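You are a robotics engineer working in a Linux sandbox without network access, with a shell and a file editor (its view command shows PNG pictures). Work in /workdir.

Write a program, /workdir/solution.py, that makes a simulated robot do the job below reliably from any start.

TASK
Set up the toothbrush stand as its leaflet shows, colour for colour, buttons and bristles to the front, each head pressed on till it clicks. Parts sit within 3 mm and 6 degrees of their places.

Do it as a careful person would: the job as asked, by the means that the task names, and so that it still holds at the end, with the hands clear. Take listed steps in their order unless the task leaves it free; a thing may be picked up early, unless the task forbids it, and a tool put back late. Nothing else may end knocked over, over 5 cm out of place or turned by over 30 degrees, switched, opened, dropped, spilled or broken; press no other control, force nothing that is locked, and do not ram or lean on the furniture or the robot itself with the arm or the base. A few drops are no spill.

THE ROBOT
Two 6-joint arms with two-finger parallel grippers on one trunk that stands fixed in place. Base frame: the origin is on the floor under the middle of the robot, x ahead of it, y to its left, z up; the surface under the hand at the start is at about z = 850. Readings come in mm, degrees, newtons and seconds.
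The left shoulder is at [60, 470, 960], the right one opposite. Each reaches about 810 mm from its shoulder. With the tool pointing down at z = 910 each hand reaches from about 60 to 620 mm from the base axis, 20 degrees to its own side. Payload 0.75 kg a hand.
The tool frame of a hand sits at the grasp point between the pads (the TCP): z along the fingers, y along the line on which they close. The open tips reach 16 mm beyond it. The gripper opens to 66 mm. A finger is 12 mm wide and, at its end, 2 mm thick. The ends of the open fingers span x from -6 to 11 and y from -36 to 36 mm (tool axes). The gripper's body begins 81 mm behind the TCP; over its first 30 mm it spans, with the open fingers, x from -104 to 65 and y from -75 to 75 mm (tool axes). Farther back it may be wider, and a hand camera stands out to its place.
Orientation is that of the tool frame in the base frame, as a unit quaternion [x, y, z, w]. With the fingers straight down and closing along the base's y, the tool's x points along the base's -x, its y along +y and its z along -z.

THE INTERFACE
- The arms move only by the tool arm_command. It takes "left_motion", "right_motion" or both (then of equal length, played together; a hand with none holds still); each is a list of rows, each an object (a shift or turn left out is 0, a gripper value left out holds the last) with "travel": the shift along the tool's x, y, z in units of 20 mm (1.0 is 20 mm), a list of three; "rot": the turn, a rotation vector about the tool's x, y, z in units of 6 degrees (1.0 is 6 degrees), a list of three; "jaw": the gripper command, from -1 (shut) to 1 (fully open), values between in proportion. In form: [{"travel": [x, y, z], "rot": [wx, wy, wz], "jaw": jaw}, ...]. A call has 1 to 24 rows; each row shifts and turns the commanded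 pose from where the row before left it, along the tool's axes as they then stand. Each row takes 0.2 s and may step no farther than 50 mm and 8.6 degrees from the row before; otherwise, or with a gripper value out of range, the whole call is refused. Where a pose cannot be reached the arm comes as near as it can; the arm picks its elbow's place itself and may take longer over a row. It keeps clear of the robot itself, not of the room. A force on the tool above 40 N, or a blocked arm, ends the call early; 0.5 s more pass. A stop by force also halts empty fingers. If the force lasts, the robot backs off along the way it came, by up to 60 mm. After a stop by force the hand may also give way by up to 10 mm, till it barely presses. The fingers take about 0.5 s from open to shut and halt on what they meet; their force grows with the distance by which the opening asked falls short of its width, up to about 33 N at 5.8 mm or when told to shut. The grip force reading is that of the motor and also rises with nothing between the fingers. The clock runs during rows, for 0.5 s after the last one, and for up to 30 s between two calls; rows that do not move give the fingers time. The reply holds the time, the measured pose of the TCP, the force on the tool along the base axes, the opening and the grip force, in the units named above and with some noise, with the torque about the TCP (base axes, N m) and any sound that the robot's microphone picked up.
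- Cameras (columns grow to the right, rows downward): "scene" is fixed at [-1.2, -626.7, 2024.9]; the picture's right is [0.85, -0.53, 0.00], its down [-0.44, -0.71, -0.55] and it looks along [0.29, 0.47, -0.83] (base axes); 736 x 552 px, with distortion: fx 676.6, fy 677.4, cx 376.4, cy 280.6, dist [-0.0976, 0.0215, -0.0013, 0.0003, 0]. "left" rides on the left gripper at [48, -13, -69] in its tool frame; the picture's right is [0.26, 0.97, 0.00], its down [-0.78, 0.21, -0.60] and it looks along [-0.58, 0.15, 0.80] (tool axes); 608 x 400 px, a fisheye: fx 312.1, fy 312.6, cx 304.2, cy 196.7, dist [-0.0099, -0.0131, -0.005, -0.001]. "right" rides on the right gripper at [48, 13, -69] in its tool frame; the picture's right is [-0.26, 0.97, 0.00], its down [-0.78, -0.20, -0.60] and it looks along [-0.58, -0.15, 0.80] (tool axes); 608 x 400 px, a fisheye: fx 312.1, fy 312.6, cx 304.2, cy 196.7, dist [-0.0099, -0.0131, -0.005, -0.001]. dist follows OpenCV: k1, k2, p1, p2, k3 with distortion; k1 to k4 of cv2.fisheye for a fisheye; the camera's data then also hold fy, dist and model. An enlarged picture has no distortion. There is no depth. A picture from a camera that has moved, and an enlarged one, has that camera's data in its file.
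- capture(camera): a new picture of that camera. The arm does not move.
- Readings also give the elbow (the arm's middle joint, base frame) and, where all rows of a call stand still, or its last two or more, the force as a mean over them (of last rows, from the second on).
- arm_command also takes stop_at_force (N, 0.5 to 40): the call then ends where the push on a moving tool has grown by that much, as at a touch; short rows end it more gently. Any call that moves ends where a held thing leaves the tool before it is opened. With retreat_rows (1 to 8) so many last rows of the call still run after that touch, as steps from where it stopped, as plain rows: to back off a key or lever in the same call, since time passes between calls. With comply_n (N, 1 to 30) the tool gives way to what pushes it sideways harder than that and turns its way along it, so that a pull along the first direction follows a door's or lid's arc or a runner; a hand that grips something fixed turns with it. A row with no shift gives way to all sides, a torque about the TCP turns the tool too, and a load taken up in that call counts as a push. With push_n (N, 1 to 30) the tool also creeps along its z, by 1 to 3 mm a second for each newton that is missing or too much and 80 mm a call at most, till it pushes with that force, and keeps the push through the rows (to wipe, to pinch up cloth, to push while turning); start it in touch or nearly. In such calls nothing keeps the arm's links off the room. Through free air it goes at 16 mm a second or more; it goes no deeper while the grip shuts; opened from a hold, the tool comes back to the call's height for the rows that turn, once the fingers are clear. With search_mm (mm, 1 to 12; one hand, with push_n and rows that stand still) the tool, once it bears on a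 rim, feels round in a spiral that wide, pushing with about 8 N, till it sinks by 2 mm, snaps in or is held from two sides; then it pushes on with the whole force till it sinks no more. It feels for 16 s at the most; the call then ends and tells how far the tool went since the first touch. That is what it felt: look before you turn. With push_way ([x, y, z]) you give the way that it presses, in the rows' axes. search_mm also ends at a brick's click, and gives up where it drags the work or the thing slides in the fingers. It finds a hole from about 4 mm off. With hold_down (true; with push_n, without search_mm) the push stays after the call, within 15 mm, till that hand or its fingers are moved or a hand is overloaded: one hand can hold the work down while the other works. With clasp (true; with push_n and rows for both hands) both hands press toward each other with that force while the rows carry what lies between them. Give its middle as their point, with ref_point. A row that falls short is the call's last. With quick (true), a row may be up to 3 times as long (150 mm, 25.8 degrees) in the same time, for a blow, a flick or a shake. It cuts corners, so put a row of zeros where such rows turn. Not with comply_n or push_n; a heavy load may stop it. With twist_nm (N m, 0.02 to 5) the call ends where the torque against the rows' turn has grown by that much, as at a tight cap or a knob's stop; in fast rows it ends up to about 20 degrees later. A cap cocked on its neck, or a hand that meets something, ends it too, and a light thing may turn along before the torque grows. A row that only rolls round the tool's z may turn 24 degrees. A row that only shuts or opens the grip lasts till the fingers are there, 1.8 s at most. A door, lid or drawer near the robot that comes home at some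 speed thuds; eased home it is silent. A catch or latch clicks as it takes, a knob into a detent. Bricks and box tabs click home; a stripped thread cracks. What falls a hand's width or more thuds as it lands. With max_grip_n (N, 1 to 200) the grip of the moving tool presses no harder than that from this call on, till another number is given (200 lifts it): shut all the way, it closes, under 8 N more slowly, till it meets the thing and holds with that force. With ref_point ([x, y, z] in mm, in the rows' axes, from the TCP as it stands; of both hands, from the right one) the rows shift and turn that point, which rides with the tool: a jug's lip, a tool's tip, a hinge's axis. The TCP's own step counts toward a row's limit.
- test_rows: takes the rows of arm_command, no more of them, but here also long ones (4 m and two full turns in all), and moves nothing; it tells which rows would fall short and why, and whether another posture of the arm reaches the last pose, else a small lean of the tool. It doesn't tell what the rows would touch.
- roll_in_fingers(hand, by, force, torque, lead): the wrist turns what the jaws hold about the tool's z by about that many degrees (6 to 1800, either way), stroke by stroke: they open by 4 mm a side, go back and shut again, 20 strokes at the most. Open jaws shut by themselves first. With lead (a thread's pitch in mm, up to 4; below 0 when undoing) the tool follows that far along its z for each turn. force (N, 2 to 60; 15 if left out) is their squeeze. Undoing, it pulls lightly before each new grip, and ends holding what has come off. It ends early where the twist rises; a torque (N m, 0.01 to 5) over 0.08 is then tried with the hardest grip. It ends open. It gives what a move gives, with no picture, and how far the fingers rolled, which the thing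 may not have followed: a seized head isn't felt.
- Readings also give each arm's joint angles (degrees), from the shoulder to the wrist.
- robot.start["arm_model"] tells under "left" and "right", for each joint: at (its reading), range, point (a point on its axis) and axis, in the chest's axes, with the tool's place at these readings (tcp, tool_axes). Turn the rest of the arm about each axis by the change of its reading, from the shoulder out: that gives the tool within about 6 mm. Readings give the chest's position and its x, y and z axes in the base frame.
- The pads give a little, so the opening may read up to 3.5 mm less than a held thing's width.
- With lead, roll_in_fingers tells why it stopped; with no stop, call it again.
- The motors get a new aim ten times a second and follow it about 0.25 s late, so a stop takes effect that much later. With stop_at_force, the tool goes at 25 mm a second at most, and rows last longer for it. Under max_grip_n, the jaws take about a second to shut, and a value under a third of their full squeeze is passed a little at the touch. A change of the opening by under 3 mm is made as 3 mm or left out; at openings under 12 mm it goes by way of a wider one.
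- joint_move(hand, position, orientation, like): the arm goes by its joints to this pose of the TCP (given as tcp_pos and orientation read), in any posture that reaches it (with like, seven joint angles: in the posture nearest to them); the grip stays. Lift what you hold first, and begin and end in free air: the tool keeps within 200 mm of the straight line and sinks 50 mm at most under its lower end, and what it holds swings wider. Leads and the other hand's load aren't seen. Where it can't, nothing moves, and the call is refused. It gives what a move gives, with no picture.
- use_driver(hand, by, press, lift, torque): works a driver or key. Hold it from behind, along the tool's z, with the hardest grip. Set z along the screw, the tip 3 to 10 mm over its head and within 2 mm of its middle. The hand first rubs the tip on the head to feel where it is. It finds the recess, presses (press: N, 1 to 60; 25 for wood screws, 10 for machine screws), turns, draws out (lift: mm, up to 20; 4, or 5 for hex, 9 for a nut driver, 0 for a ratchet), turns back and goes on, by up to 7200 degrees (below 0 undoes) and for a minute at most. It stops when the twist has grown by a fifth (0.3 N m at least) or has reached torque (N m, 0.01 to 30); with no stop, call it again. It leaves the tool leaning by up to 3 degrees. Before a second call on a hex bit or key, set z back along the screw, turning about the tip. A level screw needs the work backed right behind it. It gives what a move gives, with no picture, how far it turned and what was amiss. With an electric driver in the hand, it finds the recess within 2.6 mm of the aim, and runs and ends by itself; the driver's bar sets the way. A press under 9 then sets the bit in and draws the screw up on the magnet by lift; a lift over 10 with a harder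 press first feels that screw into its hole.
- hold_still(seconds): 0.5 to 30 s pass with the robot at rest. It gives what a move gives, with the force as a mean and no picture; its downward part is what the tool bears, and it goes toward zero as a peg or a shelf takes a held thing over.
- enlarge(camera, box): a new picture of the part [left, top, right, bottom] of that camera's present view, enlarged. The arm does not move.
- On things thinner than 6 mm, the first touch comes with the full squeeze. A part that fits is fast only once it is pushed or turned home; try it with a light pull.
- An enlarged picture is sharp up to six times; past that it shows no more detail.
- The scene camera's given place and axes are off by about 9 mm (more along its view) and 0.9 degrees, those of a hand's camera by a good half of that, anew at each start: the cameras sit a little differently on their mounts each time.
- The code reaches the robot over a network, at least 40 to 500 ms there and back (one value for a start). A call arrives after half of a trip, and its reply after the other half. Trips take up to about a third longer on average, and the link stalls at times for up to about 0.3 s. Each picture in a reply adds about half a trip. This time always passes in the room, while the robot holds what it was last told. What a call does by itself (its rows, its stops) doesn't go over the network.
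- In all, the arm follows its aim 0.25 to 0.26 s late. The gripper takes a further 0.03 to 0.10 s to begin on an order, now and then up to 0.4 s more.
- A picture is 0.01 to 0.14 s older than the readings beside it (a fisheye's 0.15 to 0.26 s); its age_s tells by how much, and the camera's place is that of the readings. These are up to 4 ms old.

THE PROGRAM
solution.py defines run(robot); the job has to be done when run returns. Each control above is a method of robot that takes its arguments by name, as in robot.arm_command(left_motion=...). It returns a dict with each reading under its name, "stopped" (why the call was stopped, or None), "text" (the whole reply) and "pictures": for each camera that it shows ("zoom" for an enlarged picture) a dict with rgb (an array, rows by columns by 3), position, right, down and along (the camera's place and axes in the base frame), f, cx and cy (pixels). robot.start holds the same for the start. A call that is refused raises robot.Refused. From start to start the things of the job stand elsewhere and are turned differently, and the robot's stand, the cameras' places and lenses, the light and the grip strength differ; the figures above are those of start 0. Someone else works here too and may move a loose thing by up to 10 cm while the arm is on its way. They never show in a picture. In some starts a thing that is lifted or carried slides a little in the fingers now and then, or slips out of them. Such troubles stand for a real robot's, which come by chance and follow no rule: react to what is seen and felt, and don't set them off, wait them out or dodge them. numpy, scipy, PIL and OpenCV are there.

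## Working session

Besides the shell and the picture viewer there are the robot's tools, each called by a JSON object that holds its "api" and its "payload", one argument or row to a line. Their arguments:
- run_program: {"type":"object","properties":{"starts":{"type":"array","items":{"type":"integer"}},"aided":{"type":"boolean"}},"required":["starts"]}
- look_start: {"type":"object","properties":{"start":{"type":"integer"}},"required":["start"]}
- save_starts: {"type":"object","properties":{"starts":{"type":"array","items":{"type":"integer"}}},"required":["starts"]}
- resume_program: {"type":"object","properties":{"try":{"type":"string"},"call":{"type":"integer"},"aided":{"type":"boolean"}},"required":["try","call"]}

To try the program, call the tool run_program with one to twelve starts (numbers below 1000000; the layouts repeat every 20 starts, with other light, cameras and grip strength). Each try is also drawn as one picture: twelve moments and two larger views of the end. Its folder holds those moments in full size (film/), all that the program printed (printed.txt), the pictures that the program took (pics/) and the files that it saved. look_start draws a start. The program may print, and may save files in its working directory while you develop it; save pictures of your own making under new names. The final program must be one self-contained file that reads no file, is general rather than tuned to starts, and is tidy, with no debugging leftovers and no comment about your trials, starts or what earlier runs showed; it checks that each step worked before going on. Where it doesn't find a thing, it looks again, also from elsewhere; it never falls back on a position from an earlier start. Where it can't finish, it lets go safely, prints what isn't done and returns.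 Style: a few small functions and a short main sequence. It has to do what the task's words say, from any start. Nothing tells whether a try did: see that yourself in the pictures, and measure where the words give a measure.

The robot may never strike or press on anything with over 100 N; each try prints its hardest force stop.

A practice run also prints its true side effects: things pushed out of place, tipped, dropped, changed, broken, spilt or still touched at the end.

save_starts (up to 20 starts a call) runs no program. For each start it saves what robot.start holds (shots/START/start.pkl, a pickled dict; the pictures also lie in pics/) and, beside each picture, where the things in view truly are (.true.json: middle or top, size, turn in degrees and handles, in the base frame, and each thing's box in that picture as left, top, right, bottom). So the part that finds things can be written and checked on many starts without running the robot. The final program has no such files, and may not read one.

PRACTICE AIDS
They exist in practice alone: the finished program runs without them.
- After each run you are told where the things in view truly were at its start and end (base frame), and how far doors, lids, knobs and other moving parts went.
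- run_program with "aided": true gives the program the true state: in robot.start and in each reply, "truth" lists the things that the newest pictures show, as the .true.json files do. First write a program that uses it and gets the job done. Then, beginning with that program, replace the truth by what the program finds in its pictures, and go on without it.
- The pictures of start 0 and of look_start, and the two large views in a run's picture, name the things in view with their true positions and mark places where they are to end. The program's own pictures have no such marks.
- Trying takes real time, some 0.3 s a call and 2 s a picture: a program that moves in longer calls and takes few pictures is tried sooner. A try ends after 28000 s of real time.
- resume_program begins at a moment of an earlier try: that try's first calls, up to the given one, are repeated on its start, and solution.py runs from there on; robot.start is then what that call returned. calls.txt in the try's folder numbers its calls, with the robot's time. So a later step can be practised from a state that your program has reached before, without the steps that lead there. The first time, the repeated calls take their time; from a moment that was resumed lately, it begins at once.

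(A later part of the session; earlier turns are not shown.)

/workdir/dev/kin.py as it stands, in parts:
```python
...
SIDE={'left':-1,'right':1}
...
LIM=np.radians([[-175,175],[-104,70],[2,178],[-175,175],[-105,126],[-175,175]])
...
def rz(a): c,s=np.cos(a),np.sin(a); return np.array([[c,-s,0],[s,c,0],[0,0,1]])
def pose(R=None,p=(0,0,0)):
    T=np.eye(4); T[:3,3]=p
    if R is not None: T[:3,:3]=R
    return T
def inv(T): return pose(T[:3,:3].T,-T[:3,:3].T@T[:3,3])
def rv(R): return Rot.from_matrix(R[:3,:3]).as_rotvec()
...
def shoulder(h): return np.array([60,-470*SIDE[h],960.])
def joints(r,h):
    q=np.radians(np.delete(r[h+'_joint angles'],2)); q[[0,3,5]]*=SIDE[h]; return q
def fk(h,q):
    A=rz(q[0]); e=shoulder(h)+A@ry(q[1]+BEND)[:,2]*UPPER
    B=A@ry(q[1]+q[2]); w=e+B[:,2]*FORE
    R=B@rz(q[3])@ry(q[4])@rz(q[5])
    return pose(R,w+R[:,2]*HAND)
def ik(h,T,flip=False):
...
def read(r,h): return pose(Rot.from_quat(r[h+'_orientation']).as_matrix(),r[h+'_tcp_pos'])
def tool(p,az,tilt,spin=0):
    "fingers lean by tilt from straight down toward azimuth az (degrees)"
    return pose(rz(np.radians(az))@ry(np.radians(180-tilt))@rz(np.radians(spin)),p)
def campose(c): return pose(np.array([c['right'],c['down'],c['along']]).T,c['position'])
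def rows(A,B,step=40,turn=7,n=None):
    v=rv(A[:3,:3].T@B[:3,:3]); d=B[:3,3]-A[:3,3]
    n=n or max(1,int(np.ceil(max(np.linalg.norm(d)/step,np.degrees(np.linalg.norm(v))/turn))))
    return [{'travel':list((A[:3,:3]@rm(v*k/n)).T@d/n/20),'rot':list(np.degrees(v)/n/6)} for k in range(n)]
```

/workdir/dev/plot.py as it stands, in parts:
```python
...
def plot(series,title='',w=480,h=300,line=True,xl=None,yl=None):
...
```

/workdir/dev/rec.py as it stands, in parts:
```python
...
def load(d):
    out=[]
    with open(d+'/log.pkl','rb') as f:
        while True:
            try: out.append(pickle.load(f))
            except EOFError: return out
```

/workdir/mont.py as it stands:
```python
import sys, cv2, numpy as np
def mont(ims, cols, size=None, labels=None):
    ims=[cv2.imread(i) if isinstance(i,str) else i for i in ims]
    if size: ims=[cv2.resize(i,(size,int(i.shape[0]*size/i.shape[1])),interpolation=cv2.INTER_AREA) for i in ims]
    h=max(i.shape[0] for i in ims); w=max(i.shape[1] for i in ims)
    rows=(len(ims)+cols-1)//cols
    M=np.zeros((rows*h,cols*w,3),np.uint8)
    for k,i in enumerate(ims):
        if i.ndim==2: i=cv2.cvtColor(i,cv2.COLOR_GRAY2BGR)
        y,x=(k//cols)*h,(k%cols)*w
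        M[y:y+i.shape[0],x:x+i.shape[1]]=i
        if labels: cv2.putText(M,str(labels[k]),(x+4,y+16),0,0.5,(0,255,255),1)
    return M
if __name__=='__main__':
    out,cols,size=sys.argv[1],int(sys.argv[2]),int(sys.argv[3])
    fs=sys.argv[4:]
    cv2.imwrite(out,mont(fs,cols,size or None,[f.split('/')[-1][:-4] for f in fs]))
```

{"api": "run_program", "payload": {
  "starts": [10,31],
  "aided": true
}}

```text
start 10: the program ran to its end; ended at 151 s after 156 calls; force stops 0; side effects: none; picture: runs/008_start10/film.png
truly, at the start (base frame, mm): toothbrush stand base middle [523.0, 18.0, 869.0], turned 92.0 degrees; brush holder bar middle [381.0, 32.0, 859.0], turned 72.0 degrees; white toothbrush handle middle [442.0, 270.0, 937.0], turned -65.0 degrees; blue ring middle [518.0, 202.0, 865.0], turned -90.0 degrees; bristle cover middle [462.0, -247.0, 867.0], turned 179.0 degrees; black toothbrush handle middle [442.0, 202.0, 937.0], turned -120.0 degrees; yellow ring middle [518.0, 338.0, 865.0], turned -90.0 degrees; bristle cover middle [408.0, -292.0, 867.0], turned 164.0 degrees; pink toothbrush handle middle [442.0, 338.0, 937.0], turned -80.0 degrees; green ring middle [518.0, 270.0, 865.0], turned -90.0 degrees; bristle cover middle [354.0, -413.0, 867.0], turned 71.0 degrees; rinse cup middle [523.0, -244.0, 895.0], turned -99.0 degrees; mint toothpaste tube middle [472.0, -332.0, 917.0], turned -14.0 degrees; purple floss box middle [417.0, -331.0, 879.0], turned 167.0 degrees; sonic brush head middle [371.0, -210.0, 893.0], turned -119.0 degrees; sonic brush head middle [361.0, -271.0, 893.0], turned -84.0 degrees
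truly, at the end (base frame, mm): toothbrush stand base middle [523.0, 18.0, 869.0], turned 92.0 degrees; brush holder bar middle [381.0, 32.0, 859.0], turned 72.0 degrees; white toothbrush handle middle [442.0, 270.0, 937.0], turned -65.0 degrees; blue ring middle [518.0, 202.0, 865.0], turned -90.0 degrees; bristle cover middle [462.0, -247.0, 867.0], turned 179.0 degrees; black toothbrush handle middle [442.0, 202.0, 937.0], turned -120.0 degrees; yellow ring middle [518.0, 338.0, 865.0], turned -90.0 degrees; bristle cover middle [408.0, -292.0, 867.0], turned 164.0 degrees; pink toothbrush handle middle [442.0, 338.0, 937.0], turned -80.0 degrees; green ring middle [518.0, 270.0, 865.0], turned -90.0 degrees; bristle cover middle [354.0, -413.0, 867.0], turned 71.0 degrees; rinse cup middle [523.0, -244.0, 895.0], turned -99.0 degrees; mint toothpaste tube middle [472.0, -332.0, 917.0], turned -14.0 degrees; purple floss box middle [417.0, -331.0, 879.0], turned 167.0 degrees; sonic brush head middle [371.0, -210.0, 893.0], turned -119.0 degrees; sonic brush head middle [361.0, -271.0, 893.0], turned -84.0 degrees
109.6915671825409

start 31: the program ran to its end; ended at 128 s after 156 calls; force stops 0; side effects: none; picture: runs/008_start31/film.png
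truly, at the start (base frame, mm): toothbrush stand base middle [466.0, 63.0, 869.0], turned -93.0 degrees; brush holder bar middle [320.0, 119.0, 859.0], turned 101.0 degrees; white toothbrush handle middle [394.0, 376.0, 937.0], turned -65.0 degrees; blue ring middle [470.0, 308.0, 865.0], turned -90.0 degrees; bristle cover middle [405.0, -301.0, 867.0], turned 135.0 degrees; black toothbrush handle middle [394.0, 308.0, 937.0], turned -120.0 degrees; yellow ring middle [470.0, 444.0, 865.0], turned -90.0 degrees; bristle cover middle [522.0, -308.0, 867.0], turned 139.0 degrees; pink toothbrush handle middle [394.0, 444.0, 937.0], turned -80.0 degrees; green ring middle [470.0, 376.0, 865.0], turned -90.0 degrees; bristle cover middle [501.0, -190.0, 867.0], turned -116.0 degrees; rinse cup middle [432.0, -128.0, 895.0], turned -19.0 degrees; mint toothpaste tube middle [332.0, -331.0, 917.0], turned -174.0 degrees; purple floss box middle [454.0, -219.0, 879.0], turned 75.0 degrees; sonic brush head middle [323.0, -137.0, 893.0], turned -106.0 degrees; sonic brush head middle [327.0, -198.0, 893.0], turned -71.0 degrees
truly, at the end (base frame, mm): toothbrush stand base middle [466.0, 63.0, 869.0], turned -93.0 degrees; brush holder bar middle [320.0, 119.0, 859.0], turned 101.0 degrees; white toothbrush handle middle [394.0, 376.0, 937.0], turned -65.0 degrees; blue ring middle [470.0, 308.0, 865.0], turned -90.0 degrees; bristle cover middle [405.0, -301.0, 867.0], turned 135.0 degrees; black toothbrush handle middle [394.0, 308.0, 937.0], turned -120.0 degrees; yellow ring middle [470.0, 444.0, 865.0], turned -90.0 degrees; bristle cover middle [522.0, -308.0, 867.0], turned 139.0 degrees; pink toothbrush handle middle [394.0, 444.0, 937.0], turned -80.0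 degrees; green ring middle [470.0, 376.0, 865.0], turned -90.0 degrees; bristle cover middle [501.0, -190.0, 867.0], turned -116.0 degrees; rinse cup middle [432.0, -128.0, 895.0], turned -19.0 degrees; mint toothpaste tube middle [332.0, -331.0, 917.0], turned -174.0 degrees; purple floss box middle [454.0, -219.0, 879.0], turned 75.0 degrees; sonic brush head middle [323.0, -137.0, 893.0], turned -106.0 degrees; sonic brush head middle [327.0, -198.0, 893.0], turned -71.0 degrees
96.68132424354553
```

```bash
cd /workdir; cat > tmp/a.py <<'EOF'
import sys,pickle,glob; sys.path[:0]=['/workdir','/workdir/dev']
from kin import *; from plot import *; from mont import mont
ims=[]
for d in sorted(glob.glob('runs/008_*')):
    D=pickle.load(open(d+'/D.pkl','rb')); n=len(D)//3
    for j in range(6):
        S=[]
        for k in range(3):
            Q=np.array([q for q,r in D[k*n:(k+1)*n]]); M=np.array([ik('right',read(r,'right')) if j<3 and 0 else joints(r,'right') for q,r in D[k*n:(k+1)*n]])
            S.append((np.degrees(Q[:,j]-Q[0,j]),np.degrees(M[:,j]-Q[:,j])))
        ims.append(plot(S,f'{d[-7:]} j{j} meas-cmd'))
cv2.imwrite('tmp/m1.png',mont(ims,3))
EOF
python3 tmp/a.py
```

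```text
(no output)
```

View /workdir/tmp/m1.png

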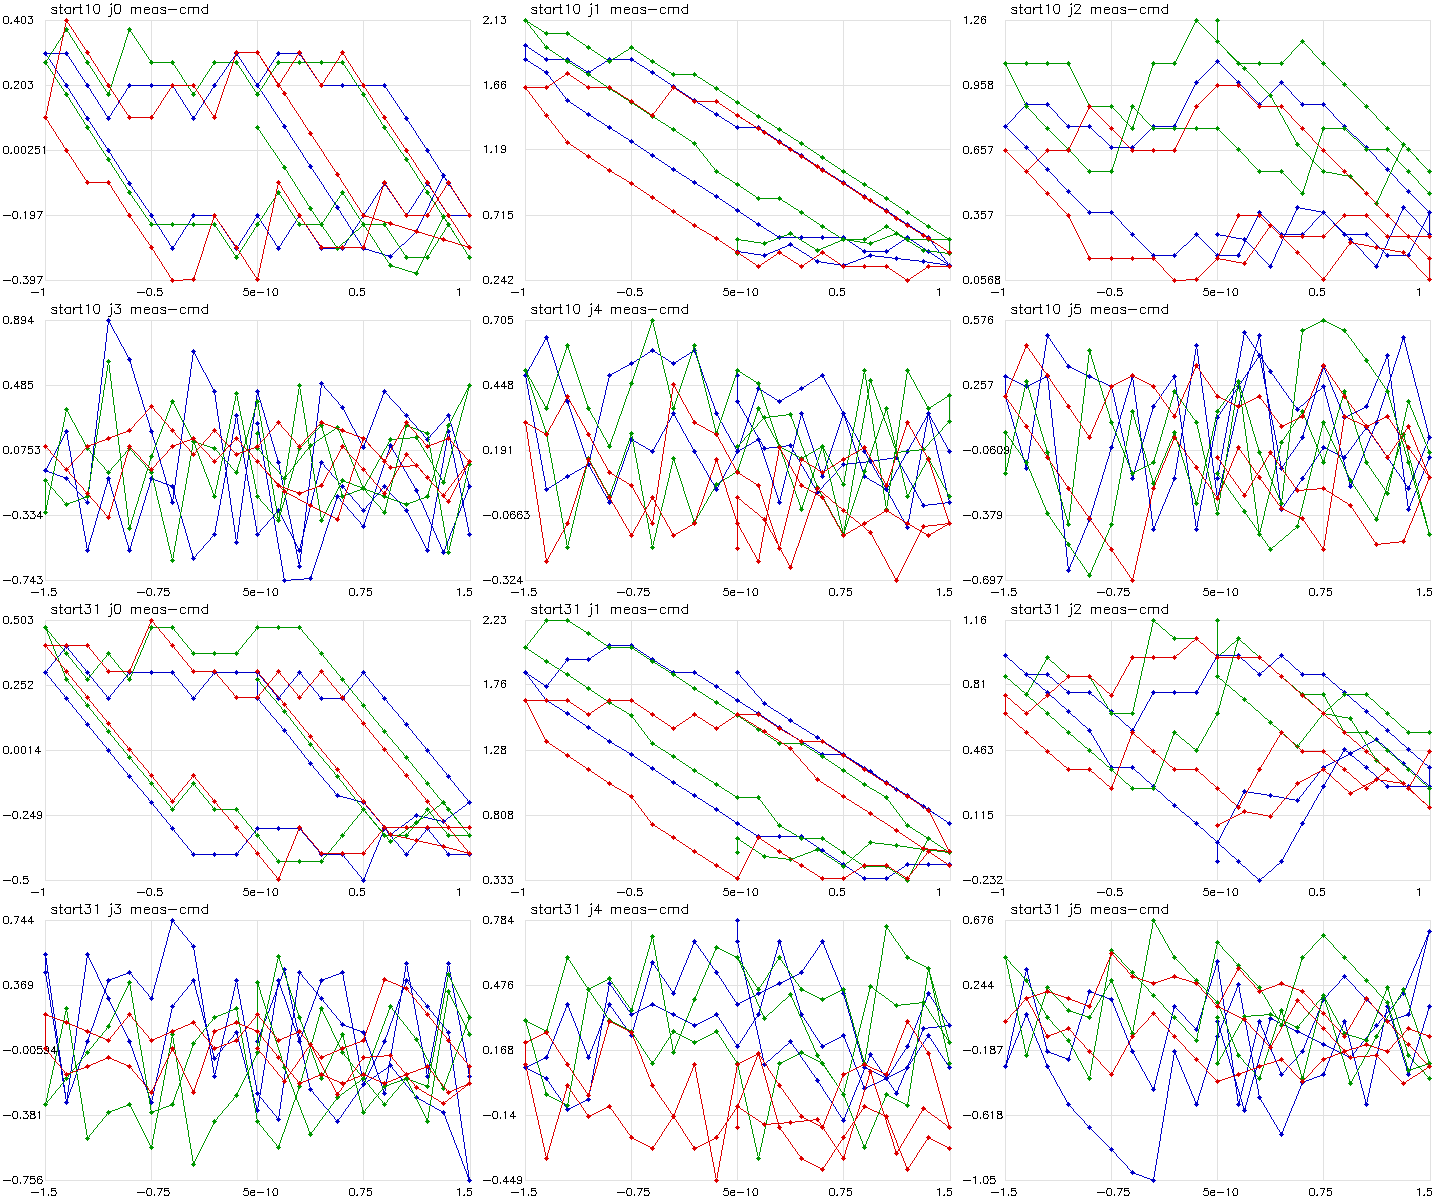

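```bash
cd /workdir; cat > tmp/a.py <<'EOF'
import sys,pickle,glob; sys.path[:0]=['/workdir','/workdir/dev']
from kin import *
np.set_printoptions(precision=2,suppress=True,linewidth=200)
D=pickle.load(open('runs/008_start10/D.pkl','rb')); n=len(D)//3
for q,r in D[:34]:
    C=fk('right',q); T=read(r,'right'); m=joints(r,'right')
    print(np.degrees(m),np.degrees(m-q),C[:3,:3].T@(T[:3,3]-C[:3,3]),np.degrees(rv(C[:3,:3].T@T[:3,:3])),r['right_wrist_torque'])
EOF
python3 tmp/a.py
```

```text
[53.1 11.5 89.7  0.4 30.  -0.4] [ 0.2   0.45  0.27  0.24  0.48 -0.2 ] [6.48 2.52 3.94] [-0.28  1.18 -0.11] [-0.07, 0.08, -0.02]
[53.1 11.5 89.7  0.4 29.9 -0.4] [ 0.2   0.45  0.27  0.24  0.38 -0.2 ] [6.69 2.46 4.01] [-0.28  1.18 -0.11] [-0.11, 0.08, -0.01]
[53.1 11.6 89.8 -0.4 29.9  0.5] [ 0.08  0.42  0.24 -0.74  0.2   0.51] [ 5.16 -0.51  3.8 ] [ 0.31  0.76 -0.12] [0.03, 0.02, 0.04]
[53.1 11.8 89.8 -0.2 30.1  0.5] [-0.05  0.5   0.12 -0.73  0.21  0.33] [ 4.72 -1.79  4.  ] [ 0.36  0.78 -0.21] [0.0, -0.06, 0.0]
[53.1 11.8 90.2  0.5 30.1  0.5] [-0.17  0.37  0.39 -0.22  0.02  0.14] [ 5.07 -2.22  3.74] [0.34 0.64 0.07] [-0.13, 0.04, 0.02]
[53.1 11.9 90.3  0.5 30.4  0.8] [-0.3   0.35  0.37 -0.41  0.13  0.25] [ 5.39 -3.19  3.67] [0.4  0.77 0.15] [-0.05, 0.03, 0.04]
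[53.2 12.1 90.3  1.2 30.6  0.5] [-0.32  0.42  0.24  0.11  0.15 -0.24] [ 4.75 -3.17  3.81] [0.19 0.75 0.12] [0.04, 0.0, 0.02]
[53.4 12.2 90.3  1.1 30.8  1. ] [-0.25  0.4   0.12 -0.18  0.16  0.08] [ 4.32 -2.79  3.45] [0.31 0.65 0.11] [0.04, -0.07, -0.02]
[53.7 12.3 90.7  0.9 30.8  1.6] [-0.07  0.37  0.39 -0.57 -0.03  0.49] [ 5.12 -1.81  3.58] [0.39 0.64 0.12] [0.03, -0.02, -0.02]
[53.7 12.4 90.7  1.5 31.   1.3] [-0.2   0.35  0.27 -0.16 -0.02  0.  ] [ 4.59 -2.22  3.32] [ 0.17  0.54 -0.03] [0.05, 0.03, -0.05]
[53.7 12.4 90.8  1.5 31.   1.3] [-0.2   0.35  0.37 -0.16 -0.02  0.  ] [ 4.85 -2.15  3.48] [0.15 0.68 0.04] [0.02, -0.02, -0.01]
[53.7 12.5 90.8  1.8 31.2  0.9] [-0.1   0.55  0.47  0.29  0.33 -0.25] [ 8.22 -0.44  4.99] [-0.07  1.31  0.07] [-0.07, 0.05, 0.04]
[53.7 12.5 90.8  1.5 30.6  0.9] [ 0.    0.65  0.57  0.14 -0.12 -0.1 ] [8.14 0.11 6.15] [-0.12  1.07  0.12] [-0.04, 0.07, 0.02]
[53.7 12.5 90.8  1.5 30.6  0.9] [0.1  0.75 0.67 0.29 0.03 0.05] [10.36  1.26  7.21] [-0.07  1.52  0.25] [0.07, -0.06, -0.01]
[53.7 12.5 90.8  1.5 30.6  0.6] [ 0.2   0.85  0.77  0.44  0.18 -0.1 ] [12.3   2.05  8.4 ] [-0.27  1.78  0.21] [0.0, 0.01, -0.03]
[53.6 12.5 90.8  1.  30.6  0.5] [ 0.2   0.95  0.87  0.09  0.33 -0.05] [13.91  2.3   9.18] [-0.17  2.04 -0.03] [-0.06, 0.09, -0.01]
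[53.5 12.5 90.7  1.1 30.6  0.2] [ 0.2   1.05  0.87  0.34  0.48 -0.2 ] [15.81  1.87 10.06] [-0.22  2.37  0.03] [-0.04, 0.05, -0.04]
[53.4 12.5 90.7  1.1 30.4 -0.1] [ 0.2   1.15  0.97  0.49  0.43 -0.35] [16.71  2.6  10.75] [-0.32  2.54 -0.13] [-0.07, 0.04, -0.04]
[53.4 12.5 90.5 -0.2 30.2  0.6] [ 0.3   1.25  0.87 -0.66  0.38  0.5 ] [16.56  1.48 11.41] [ 0.11  2.57 -0.24] [-0.07, 0.07, 0.02]
[53.3 12.5 90.5  0.3 30.1  0.1] [ 0.3   1.35  0.97 -0.01  0.43  0.15] [18.07  2.85 12.17] [-0.25  2.78  0.01] [-0.07, 0.03, -0.04]
[53.1 12.4 90.5  0.6 29.7 -0.5] [ 0.2   1.35  1.07  0.44  0.18 -0.3 ] [17.92  2.88 12.86] [-0.4   2.65 -0.  ] [-0.08, 0.02, -0.05]
[53.1 12.4 90.3 -0.5 29.7  0.1] [ 0.3   1.45  0.97 -0.51  0.33  0.45] [18.59  1.79 13.39] [-0.06  2.79 -0.19] [0.01, -0.03, 0.0]
[52.9 12.4 90.   0.3 29.8 -0.7] [ 0.2   1.55  0.77  0.44  0.58 -0.2 ] [18.61  2.28 13.3 ] [-0.34  2.89  0.14] [0.02, -0.05, -0.01]
[52.7 12.4 89.9  0.4 29.6 -1.1] [ 0.1   1.65  0.77  0.69  0.53 -0.45] [18.79  3.   13.96] [-0.45  2.89  0.1 ] [-0.06, 0.06, -0.04]
[52.7 12.4 89.7 -0.7 29.5 -0.5] [ 0.2   1.75  0.67 -0.26  0.58  0.3 ] [18.33  2.14 14.01] [-0.19  2.85 -0.11] [-0.08, 0.07, -0.05]
[52.6 12.4 89.6 -0.4 29.3 -1. ] [ 0.2   1.85  0.67  0.19  0.53 -0.05] [19.13  3.2  14.87] [-0.28  2.96  0.02] [-0.07, 0.03, -0.03]
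[52.5 12.3 89.6 -0.1 29.1 -1.5] [ 0.2   1.85  0.77  0.64  0.48 -0.4 ] [20.15  3.39 15.47] [-0.51  3.05  0.1 ] [0.08, -0.05, 0.0]
[52.3 12.1 89.5  0.  28.6 -1.9] [ 0.1   1.75  0.77  0.89  0.13 -0.65] [18.76  3.18 15.14] [-0.59  2.76  0.11] [-0.04, 0.14, -0.06]
[52.3 12.1 89.5 -1.3 28.7 -1.1] [ 0.2   1.85  0.87 -0.26  0.38  0.3 ] [20.49  2.35 15.39] [-0.07  3.1  -0.01] [0.04, -0.01, 0.06]
[52.3 12.  89.4 -1.3 28.8 -1.3] [ 0.3   1.85  0.87 -0.11  0.63  0.25] [21.5   3.61 15.46] [-0.26  3.33  0.05] [-0.05, 0.03, 0.0]
[52.2 12.  89.2 -1.4 28.5 -1.4] [ 0.3   1.95  0.77 -0.06  0.48  0.3 ] [21.45  4.55 16.13] [-0.43  3.19  0.04] [-0.02, 0.18, -0.03]
[52.2 11.9 89.2 -1.4 28.5 -1.5] [ 0.3   1.85  0.77 -0.06  0.48  0.2 ] [20.14  4.05 15.08] [-0.35  2.96 -0.05] [-0.01, 0.1, -0.06]
[52.2 11.9 89.2 -1.  28.2 -1.7] [ 0.2   1.75  0.67  0.19  0.03 -0.15] [16.92  3.04 14.1 ] [-0.29  2.37 -0.15] [-0.09, 0.07, -0.01]
[52.2 11.8 89.2 -1.6 28.4 -0.9] [ 0.1   1.55  0.57 -0.56  0.08  0.5 ] [14.94  0.82 13.36] [ 0.15  2.1  -0.04] [0.05, -0.02, -0.03]
```

```bash
cd /workdir
cat >> dev/kin.py <<'EOF'
def project(c,P):
    "P in camera frame"
    x,y,z=np.moveaxis(np.asarray(P,float),-1,0)
    if c.get('model')=='fisheye':
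        r=np.hypot(x,y)+1e-9; t=np.arctan2(r,z); k=c['dist']; s=t*(1+k[0]*t**2+k[1]*t**4+k[2]*t**6+k[3]*t**8)/r
        a,b=x*s,y*s
    else:
        a,b=x/z,y/z
        if c.get('model')=='radial':
            k1,k2,p1,p2,k3=c['dist']; r2=a*a+b*b; s=1+k1*r2+k2*r2*r2+k3*r2**3
            a,b=a*s+2*p1*a*b+p2*(r2+2*a*a),b*s+p1*(r2+2*b*b)+2*p2*a*b
    return np.stack([c['cx']+c['f']*a,c['cy']+c.get('fy',c['f'])*b],-1)
def apply(T,P): return np.asarray(P,float)@T[:3,:3].T+T[:3,3]
EOF
cat > solution.py <<'EOF'
import sys,time,pickle; sys.path.insert(0,'/workdir/dev')
from kin import *; from rec import Rec
def run(robot):
    robot=Rec(robot); s=robot.start; D=[]
    T={t['name']:t for t in s['truth']}; base=np.array(T['toothbrush stand base']['centre'])
    mount={h:inv(read(s,h))@campose(s['pictures'][h]) for h in SIDE}
    cmd={}
    def jm(h,B):
        r=robot.joint_move(hand=h,position=list(B[:3,3]),orientation=list(Rot.from_matrix(B[:3,:3]).as_quat())); cmd[h]=ik(h,B); return r
    def go(h,q):
        n=int(np.ceil(max(np.abs(np.degrees(q-cmd[h])).sum()/8,1))); R=[]
        for k in range(n):
            R+=rows(fk(h,cmd[h]+(q-cmd[h])*k/n),fk(h,cmd[h]+(q-cmd[h])*(k+1)/n),step=48,turn=8.4)
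        for i in range(0,len(R),24): r=robot.arm_command(**{h+'_motion':R[i:i+24]})
        cmd[h]=q; return r
    park={h:tool([330,-400*SIDE[h],1150],15*SIDE[h],30) for h in SIDE}
    for h in SIDE: jm(h,park[h])
    c=s['pictures']['scene']
    def zoom(cam,c,P,m=1.1):
        u=project(c,apply(inv(campose(c)),P)); lo,hi=u.min(0),u.max(0); mid=(lo+hi)/2; w=(hi-lo)/2*m
        H,W=c['rgb'].shape[:2]
        return robot.enlarge(camera=cam,box=[int(max(0,mid[0]-w[0])),int(max(0,mid[1]-w[1])),int(min(W,mid[0]+w[0])),int(min(H,mid[1]+w[1]))])['pictures']['zoom']
    Tb=pose(rz(np.radians(T['toothbrush stand base']['yaw'])),base)
    corners=apply(Tb,[[x,y,0] for x in(-120,120) for y in(-60,60)])
    D.append(('scene',None,None,zoom('scene',c,corners,1.2)))
    rng=np.random.default_rng(1)
    for h in SIDE:
        jm(h,tool([330,-130*SIDE[h],1110],50*SIDE[h],20))
        for jaw in (1,.4,-.3,-1):
            r=robot.arm_command(**{h+'_motion':[{'jaw':jaw}]*4})
            D.append((h+'_jaw',cmd[h],r,robot.capture(camera=h)['pictures'][h]))
            if jaw<1: D.append((h+'_jawzoom',cmd[h],r,robot.enlarge(camera=h,box=[184,80,424,320])['pictures']['zoom']))
        r=robot.arm_command(**{h+'_motion':[{'jaw':1}]*4})
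        n=0
        while n<24:
            p=np.array([rng.uniform(230,base[0]+20),base[1]-SIDE[h]*rng.uniform(-20,300),rng.uniform(1070,1160)])
            d=p-shoulder(h); az=np.degrees(np.arctan2(d[1],d[0]))
            B=tool(p,az+rng.uniform(-60,60),rng.uniform(0,60),rng.uniform(-120,120)); q=ik(h,B)
            if q is None or q[2]<np.radians(35) or np.any(q<LIM[:,0]+.15) or np.any(q>LIM[:,1]-.15) or q[4]<.4 or abs(q[3])>1.2: continue
            C=B@mount[h]; u=project(s['pictures'][h],apply(inv(C),corners))
            if u[:,0].min()<90 or u[:,0].max()>520 or u[:,1].min()<15 or u[:,1].max()>385: continue
            n+=1; r=go(h,q); r=robot.arm_command(**{h+'_motion':[{}]*2})
            D.append((h,q,r,robot.capture(camera=h)['pictures'][h]))
        go(h,ik(h,park[h]))
    keep=lambda r: r and {k:v for k,v in r.items() if k.startswith(('right_','left_')) or k=='clock'}
    pickle.dump([(a,q,keep(r),p) for a,q,r,p in D],open('D.pkl','wb'))
EOF
```

```text
(no output)
```

{"api": "run_program", "payload": {
  "starts": [10,19,4],
  "aided": true
}}

```text
start 10: the program ran to its end; ended at 389 s after 198 calls; force stops 0; side effects: none; picture: runs/009_start10/film.png
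truly, at the start (base frame, mm): toothbrush stand base middle [523.0, 18.0, 869.0], turned 92.0 degrees; brush holder bar middle [381.0, 32.0, 859.0], turned 72.0 degrees; white toothbrush handle middle [442.0, 270.0, 937.0], turned -65.0 degrees; blue ring middle [518.0, 202.0, 865.0], turned -90.0 degrees; bristle cover middle [462.0, -247.0, 867.0], turned 179.0 degrees; black toothbrush handle middle [442.0, 202.0, 937.0], turned -120.0 degrees; yellow ring middle [518.0, 338.0, 865.0], turned -90.0 degrees; bristle cover middle [408.0, -292.0, 867.0], turned 164.0 degrees; pink toothbrush handle middle [442.0, 338.0, 937.0], turned -80.0 degrees; green ring middle [518.0, 270.0, 865.0], turned -90.0 degrees; bristle cover middle [354.0, -413.0, 867.0], turned 71.0 degrees; rinse cup middle [523.0, -244.0, 895.0], turned -99.0 degrees; mint toothpaste tube middle [472.0, -332.0, 917.0], turned -14.0 degrees; purple floss box middle [417.0, -331.0, 879.0], turned 167.0 degrees; sonic brush head middle [371.0, -210.0, 893.0], turned -119.0 degrees; sonic brush head middle [361.0, -271.0, 893.0], turned -84.0 degrees
truly, at the end (base frame, mm): toothbrush stand base middle [523.0, 18.0, 869.0], turned 92.0 degrees; brush holder bar middle [381.0, 32.0, 859.0], turned 72.0 degrees; white toothbrush handle middle [442.0, 270.0, 937.0], turned -65.0 degrees; blue ring middle [518.0, 202.0, 865.0], turned -90.0 degrees; bristle cover middle [462.0, -247.0, 867.0], turned 179.0 degrees; black toothbrush handle middle [442.0, 202.0, 937.0], turned -120.0 degrees; yellow ring middle [518.0, 338.0, 865.0], turned -90.0 degrees; bristle cover middle [408.0, -292.0, 867.0], turned 164.0 degrees; pink toothbrush handle middle [442.0, 338.0, 937.0], turned -80.0 degrees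; green ring middle [518.0, 270.0, 865.0], turned -90.0 degrees; bristle cover middle [354.0, -413.0, 867.0], turned 71.0 degrees; rinse cup middle [523.0, -244.0, 895.0], turned -99.0 degrees; mint toothpaste tube middle [472.0, -332.0, 917.0], turned -14.0 degrees; purple floss box middle [417.0, -331.0, 879.0], turned 167.0 degrees; sonic brush head middle [371.0, -210.0, 893.0], turned -119.0 degrees; sonic brush head middle [361.0, -271.0, 893.0], turned -84.0 degrees

start 19: the program ran to its end; ended at 345 s after 195 calls; force stops 0; side effects: none; picture: runs/009_start19/film.png
truly, at the start (base frame, mm): toothbrush stand base middle [443.0, 54.0, 869.0], turned 81.0 degrees; brush holder bar middle [361.0, 336.0, 864.0], turned -89.0 degrees; white toothbrush handle middle [435.0, 328.0, 937.0], turned -64.0 degrees; blue ring middle [513.0, 262.0, 865.0], turned -89.0 degrees; bristle cover middle [406.0, -243.0, 867.0], turned 88.0 degrees; black toothbrush handle middle [437.0, 260.0, 937.0], turned -119.0 degrees; yellow ring middle [510.0, 398.0, 865.0], turned -89.0 degrees; bristle cover middle [495.0, -359.0, 867.0], turned 81.0 degrees; pink toothbrush handle middle [434.0, 396.0, 937.0], turned -79.0 degrees; green ring middle [511.0, 330.0, 865.0], turned -89.0 degrees; bristle cover middle [378.0, -339.0, 867.0], turned 10.0 degrees; rinse cup middle [522.0, -180.0, 895.0], turned -90.0 degrees; mint toothpaste tube middle [438.0, -362.0, 917.0], turned -7.0 degrees; purple floss box middle [546.0, -352.0, 879.0], turned 25.0 degrees; sonic brush head middle [366.0, -171.0, 893.0], turned -110.0 degrees; sonic brush head middle [366.0, -232.0, 893.0], turned -75.0 degrees
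truly, at the end (base frame, mm): toothbrush stand base middle [443.0, 54.0, 869.0], turned 81.0 degrees; brush holder bar middle [361.0, 336.0, 864.0], turned -89.0 degrees; white toothbrush handle middle [435.0, 328.0, 937.0], turned -64.0 degrees; blue ring middle [513.0, 262.0, 865.0], turned -89.0 degrees; bristle cover middle [406.0, -243.0, 867.0], turned 88.0 degrees; black toothbrush handle middle [437.0, 260.0, 937.0], turned -119.0 degrees; yellow ring middle [510.0, 398.0, 865.0], turned -89.0 degrees; bristle cover middle [495.0, -359.0, 867.0], turned 81.0 degrees; pink toothbrush handle middle [434.0, 396.0, 937.0], turned -79.0 degrees; green ring middle [511.0, 330.0, 865.0], turned -89.0 degrees; bristle cover middle [378.0, -339.0, 867.0], turned 10.0 degrees; rinse cup middle [522.0, -180.0, 895.0], turned -90.0 degrees; mint toothpaste tube middle [438.0, -362.0, 917.0], turned -7.0 degrees; purple floss box middle [546.0, -352.0, 879.0], turned 25.0 degrees; sonic brush head middle [366.0, -171.0, 893.0], turned -110.0 degrees; sonic brush head middle [366.0, -232.0, 893.0], turned -75.0 degrees

start 4: the program ran to its end; ended at 421 s after 199 calls; force stops 0; side effects: none; picture: runs/009_start4/film.png
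truly, at the start (base frame, mm): toothbrush stand base middle [444.0, -1.0, 869.0], turned 111.0 degrees; brush holder bar middle [360.0, 281.0, 864.0], turned -89.0 degrees; white toothbrush handle middle [434.0, 273.0, 937.0], turned -64.0 degrees; blue ring middle [512.0, 206.0, 865.0], turned -89.0 degrees; bristle cover middle [397.0, -409.0, 867.0], turned -27.0 degrees; black toothbrush handle middle [436.0, 205.0, 937.0], turned -119.0 degrees; yellow ring middle [509.0, 342.0, 865.0], turned -89.0 degrees; bristle cover middle [545.0, -213.0, 867.0], turned -149.0 degrees; pink toothbrush handle middle [433.0, 341.0, 937.0], turned -79.0 degrees; green ring middle [510.0, 274.0, 865.0], turned -89.0 degrees; bristle cover middle [457.0, -405.0, 867.0], turned -172.0 degrees; rinse cup middle [453.0, -223.0, 895.0], turned -54.0 degrees; mint toothpaste tube middle [568.0, -333.0, 917.0], turned -144.0 degrees; purple floss box middle [496.0, -360.0, 879.0], turned 26.0 degrees; sonic brush head middle [373.0, -231.0, 893.0], turned -107.0 degrees; sonic brush head middle [376.0, -292.0, 893.0], turned -72.0 degrees
truly, at the end (base frame, mm): toothbrush stand base middle [444.0, -1.0, 869.0], turned 111.0 degrees; brush holder bar middle [360.0, 281.0, 864.0], turned -89.0 degrees; white toothbrush handle middle [434.0, 273.0, 937.0], turned -64.0 degrees; blue ring middle [512.0, 206.0, 865.0], turned -89.0 degrees; bristle cover middle [397.0, -409.0, 867.0], turned -27.0 degrees; black toothbrush handle middle [436.0, 205.0, 937.0], turned -119.0 degrees; yellow ring middle [509.0, 342.0, 865.0], turned -89.0 degrees; bristle cover middle [545.0, -213.0, 867.0], turned -149.0 degrees; pink toothbrush handle middle [433.0, 341.0, 937.0], turned -79.0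 degrees; green ring middle [510.0, 274.0, 865.0], turned -89.0 degrees; bristle cover middle [457.0, -405.0, 867.0], turned -172.0 degrees; rinse cup middle [453.0, -223.0, 895.0], turned -54.0 degrees; mint toothpaste tube middle [568.0, -333.0, 917.0], turned -144.0 degrees; purple floss box middle [496.0, -360.0, 879.0], turned 26.0 degrees; sonic brush head middle [373.0, -231.0, 893.0], turned -107.0 degrees; sonic brush head middle [376.0, -292.0, 893.0], turned -72.0 degrees
```

```bash
cd /workdir; python3 -c "
import pickle
from mont import *
D=pickle.load(open('runs/009_start10/D.pkl','rb'))
ims=[D[0][3]['rgb'][...,::-1]]+[p['rgb'][...,::-1] for a,q,r,p in D if a.startswith('right_jaw')][:7]+[p['rgb'][...,::-1] for a,q,r,p in D if a=='right'][:1]
cv2.imwrite('tmp/m1.png',mont(ims,3,608))
"
```

```text
(no output)
```

View /workdir/tmp/m1.png

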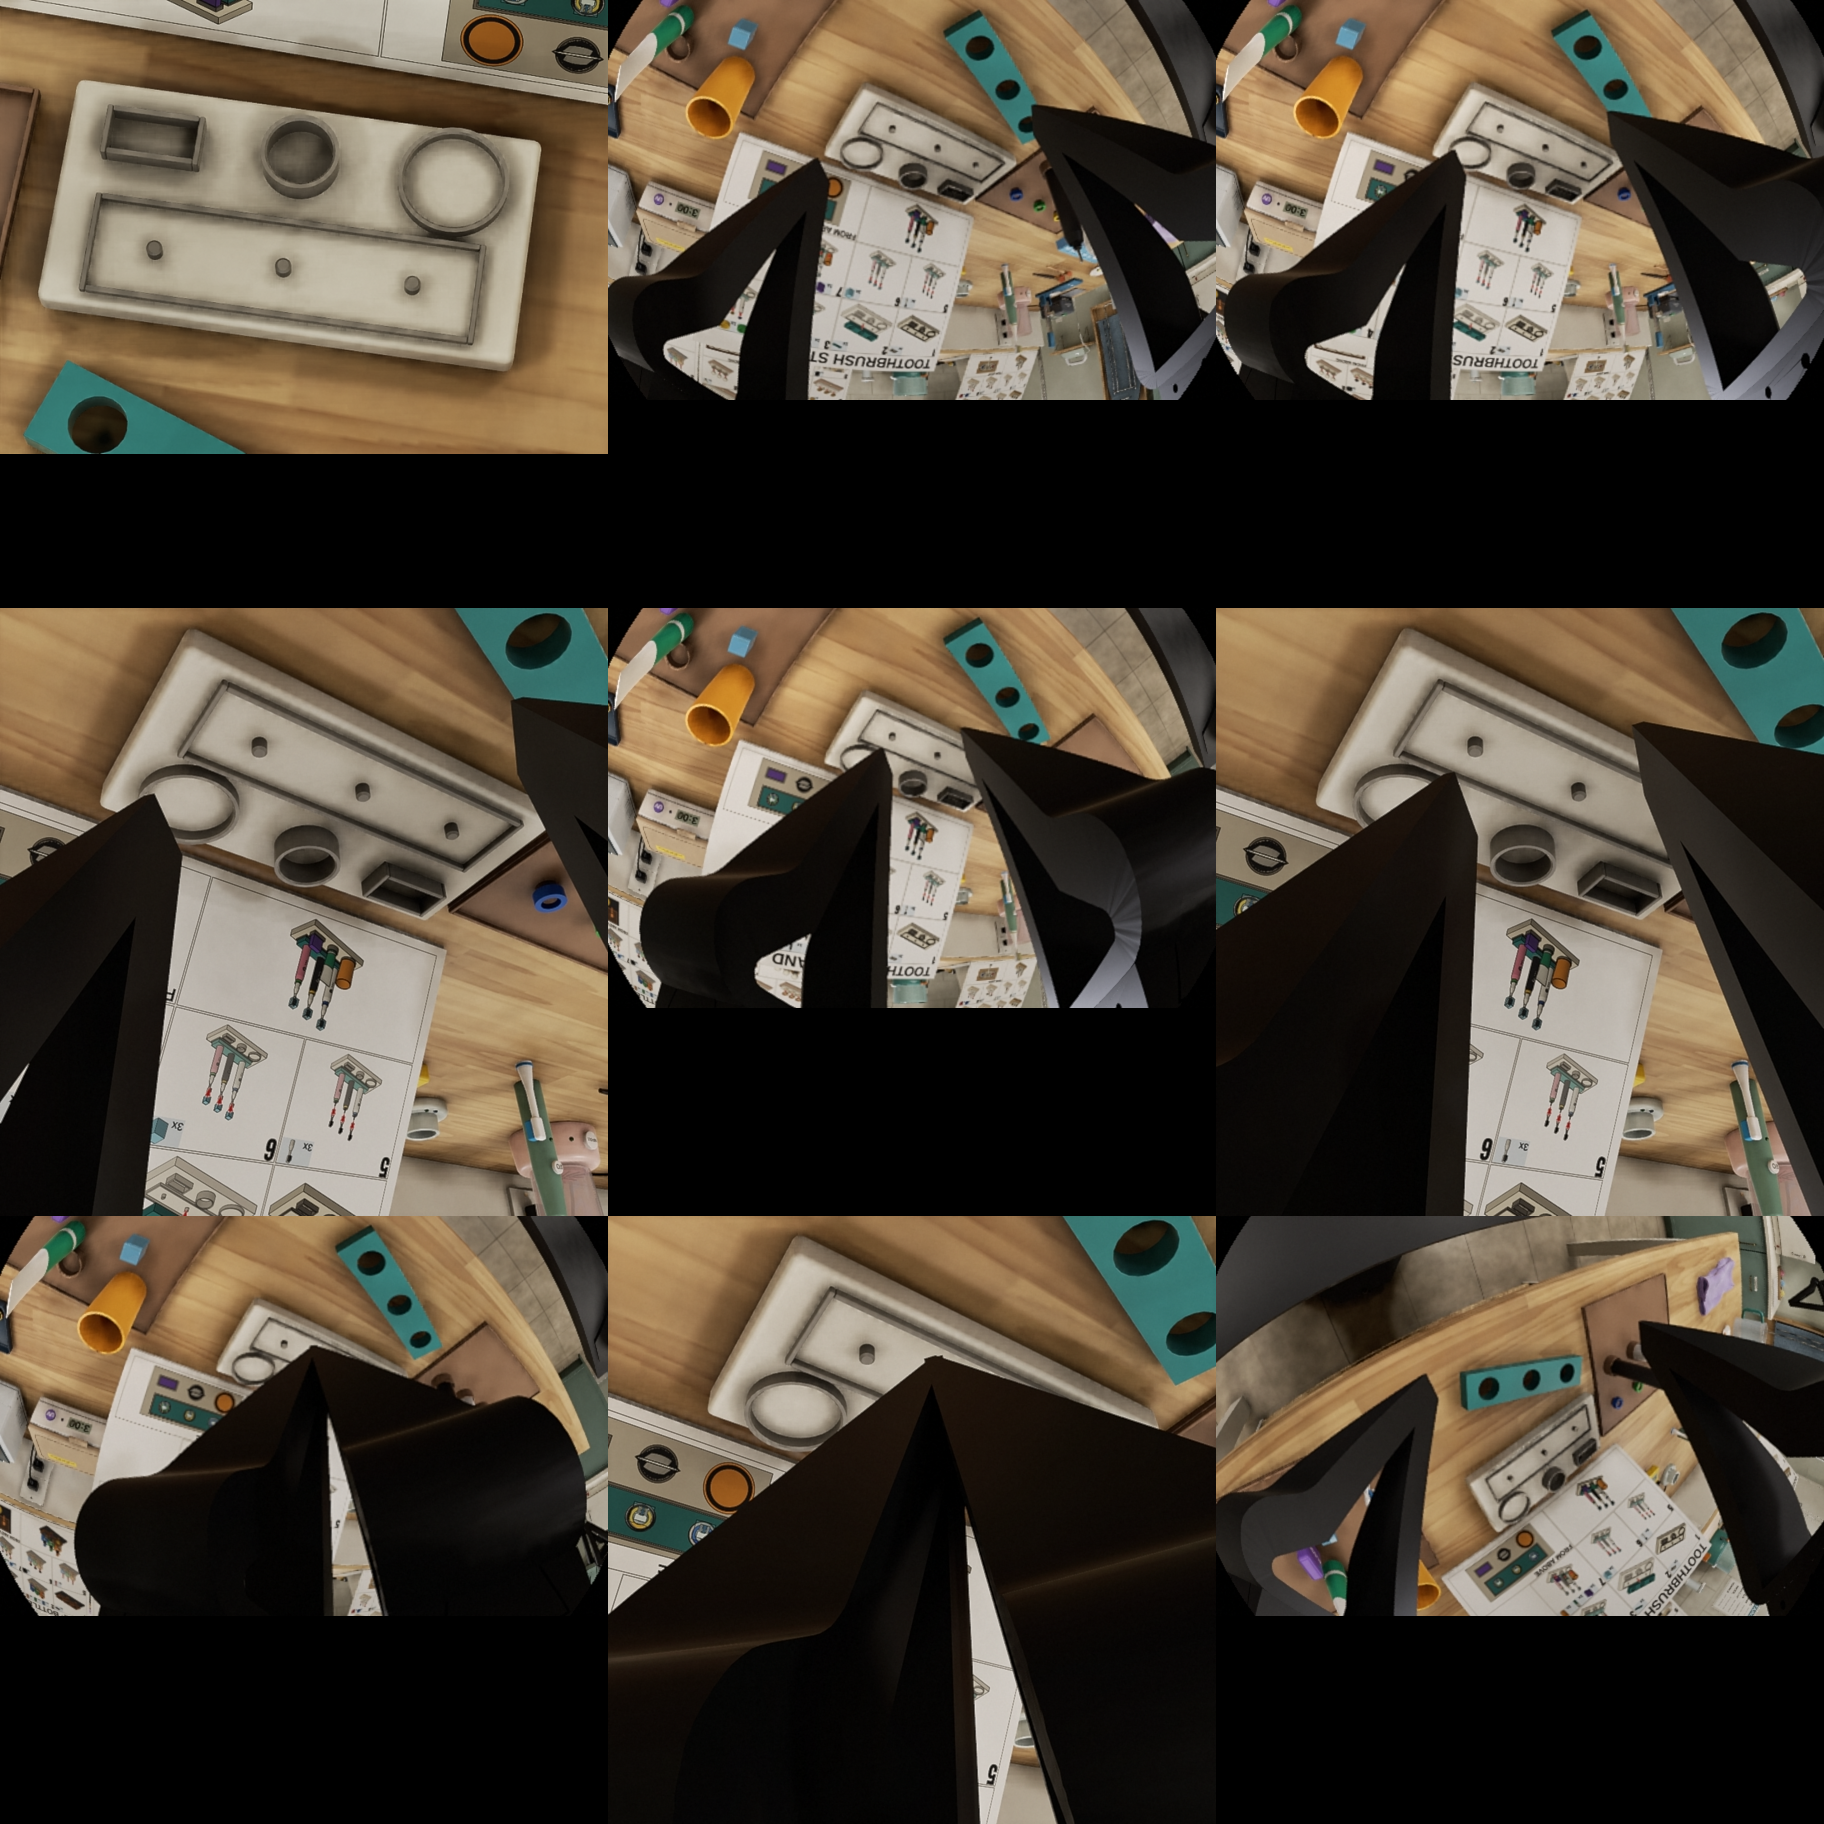

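```bash
cd /workdir
cat > tmp/a.py <<'EOF'
import sys,pickle,cv2; sys.path[:0]=['/workdir','/workdir/dev']
from kin import *; from scipy.optimize import least_squares
D=pickle.load(open('runs/009_start10/D.pkl','rb')); c=D[0][3]
Tb=pose(rz(np.radians(92)),[523,18,850]); C=inv(campose(c))@Tb
k=736/608
obs=np.array([[154,247],[283.5,265],[412.5,283]])*k
print(c['f'],project(c,apply(C,[[60,25,28],[0,25,28],[-60,25,28]])),obs)
d=(obs[1]-project(c,apply(C,[0,25,28])))
S=6
X,Y=np.meshgrid(np.arange(-130*S,130*S)/S,-np.arange(-70*S,70*S)/S)
u=(project(c,apply(C,np.stack([X,Y,X*0+24],-1)))+d).astype(np.float32)
im=cv2.remap(c['rgb'][...,::-1].copy(),u[...,0],u[...,1],cv2.INTER_CUBIC)
for x in range(-120,121,10):
    cv2.line(im,((x+130)*S,0),((x+130)*S,840),(255,255,0) if x%50 else (0,0,255),1); cv2.putText(im,str(x),((x+130)*S+2,12),0,.4,(0,255,255))
for y in range(-60,61,10):
    cv2.line(im,(0,(70-y)*S),(1560,(70-y)*S),(255,255,0) if y%50 else (0,0,255),1); cv2.putText(im,str(y),(2,(70-y)*S-2),0,.4,(0,255,255))
cv2.imwrite('tmp/m1.png',im); print(inv(C)[:3,3])
EOF
python3 tmp/a.py
```

```text
2918.8 [[218.55362664 306.15110067]
 [363.85771963 323.85697647]
 [509.65477847 341.62292209]] [[186.42105263 299.        ]
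 [343.18421053 320.78947368]
 [499.34210526 342.57894737]]
[ -79.49633751  389.45648729 1162.49177508]
```

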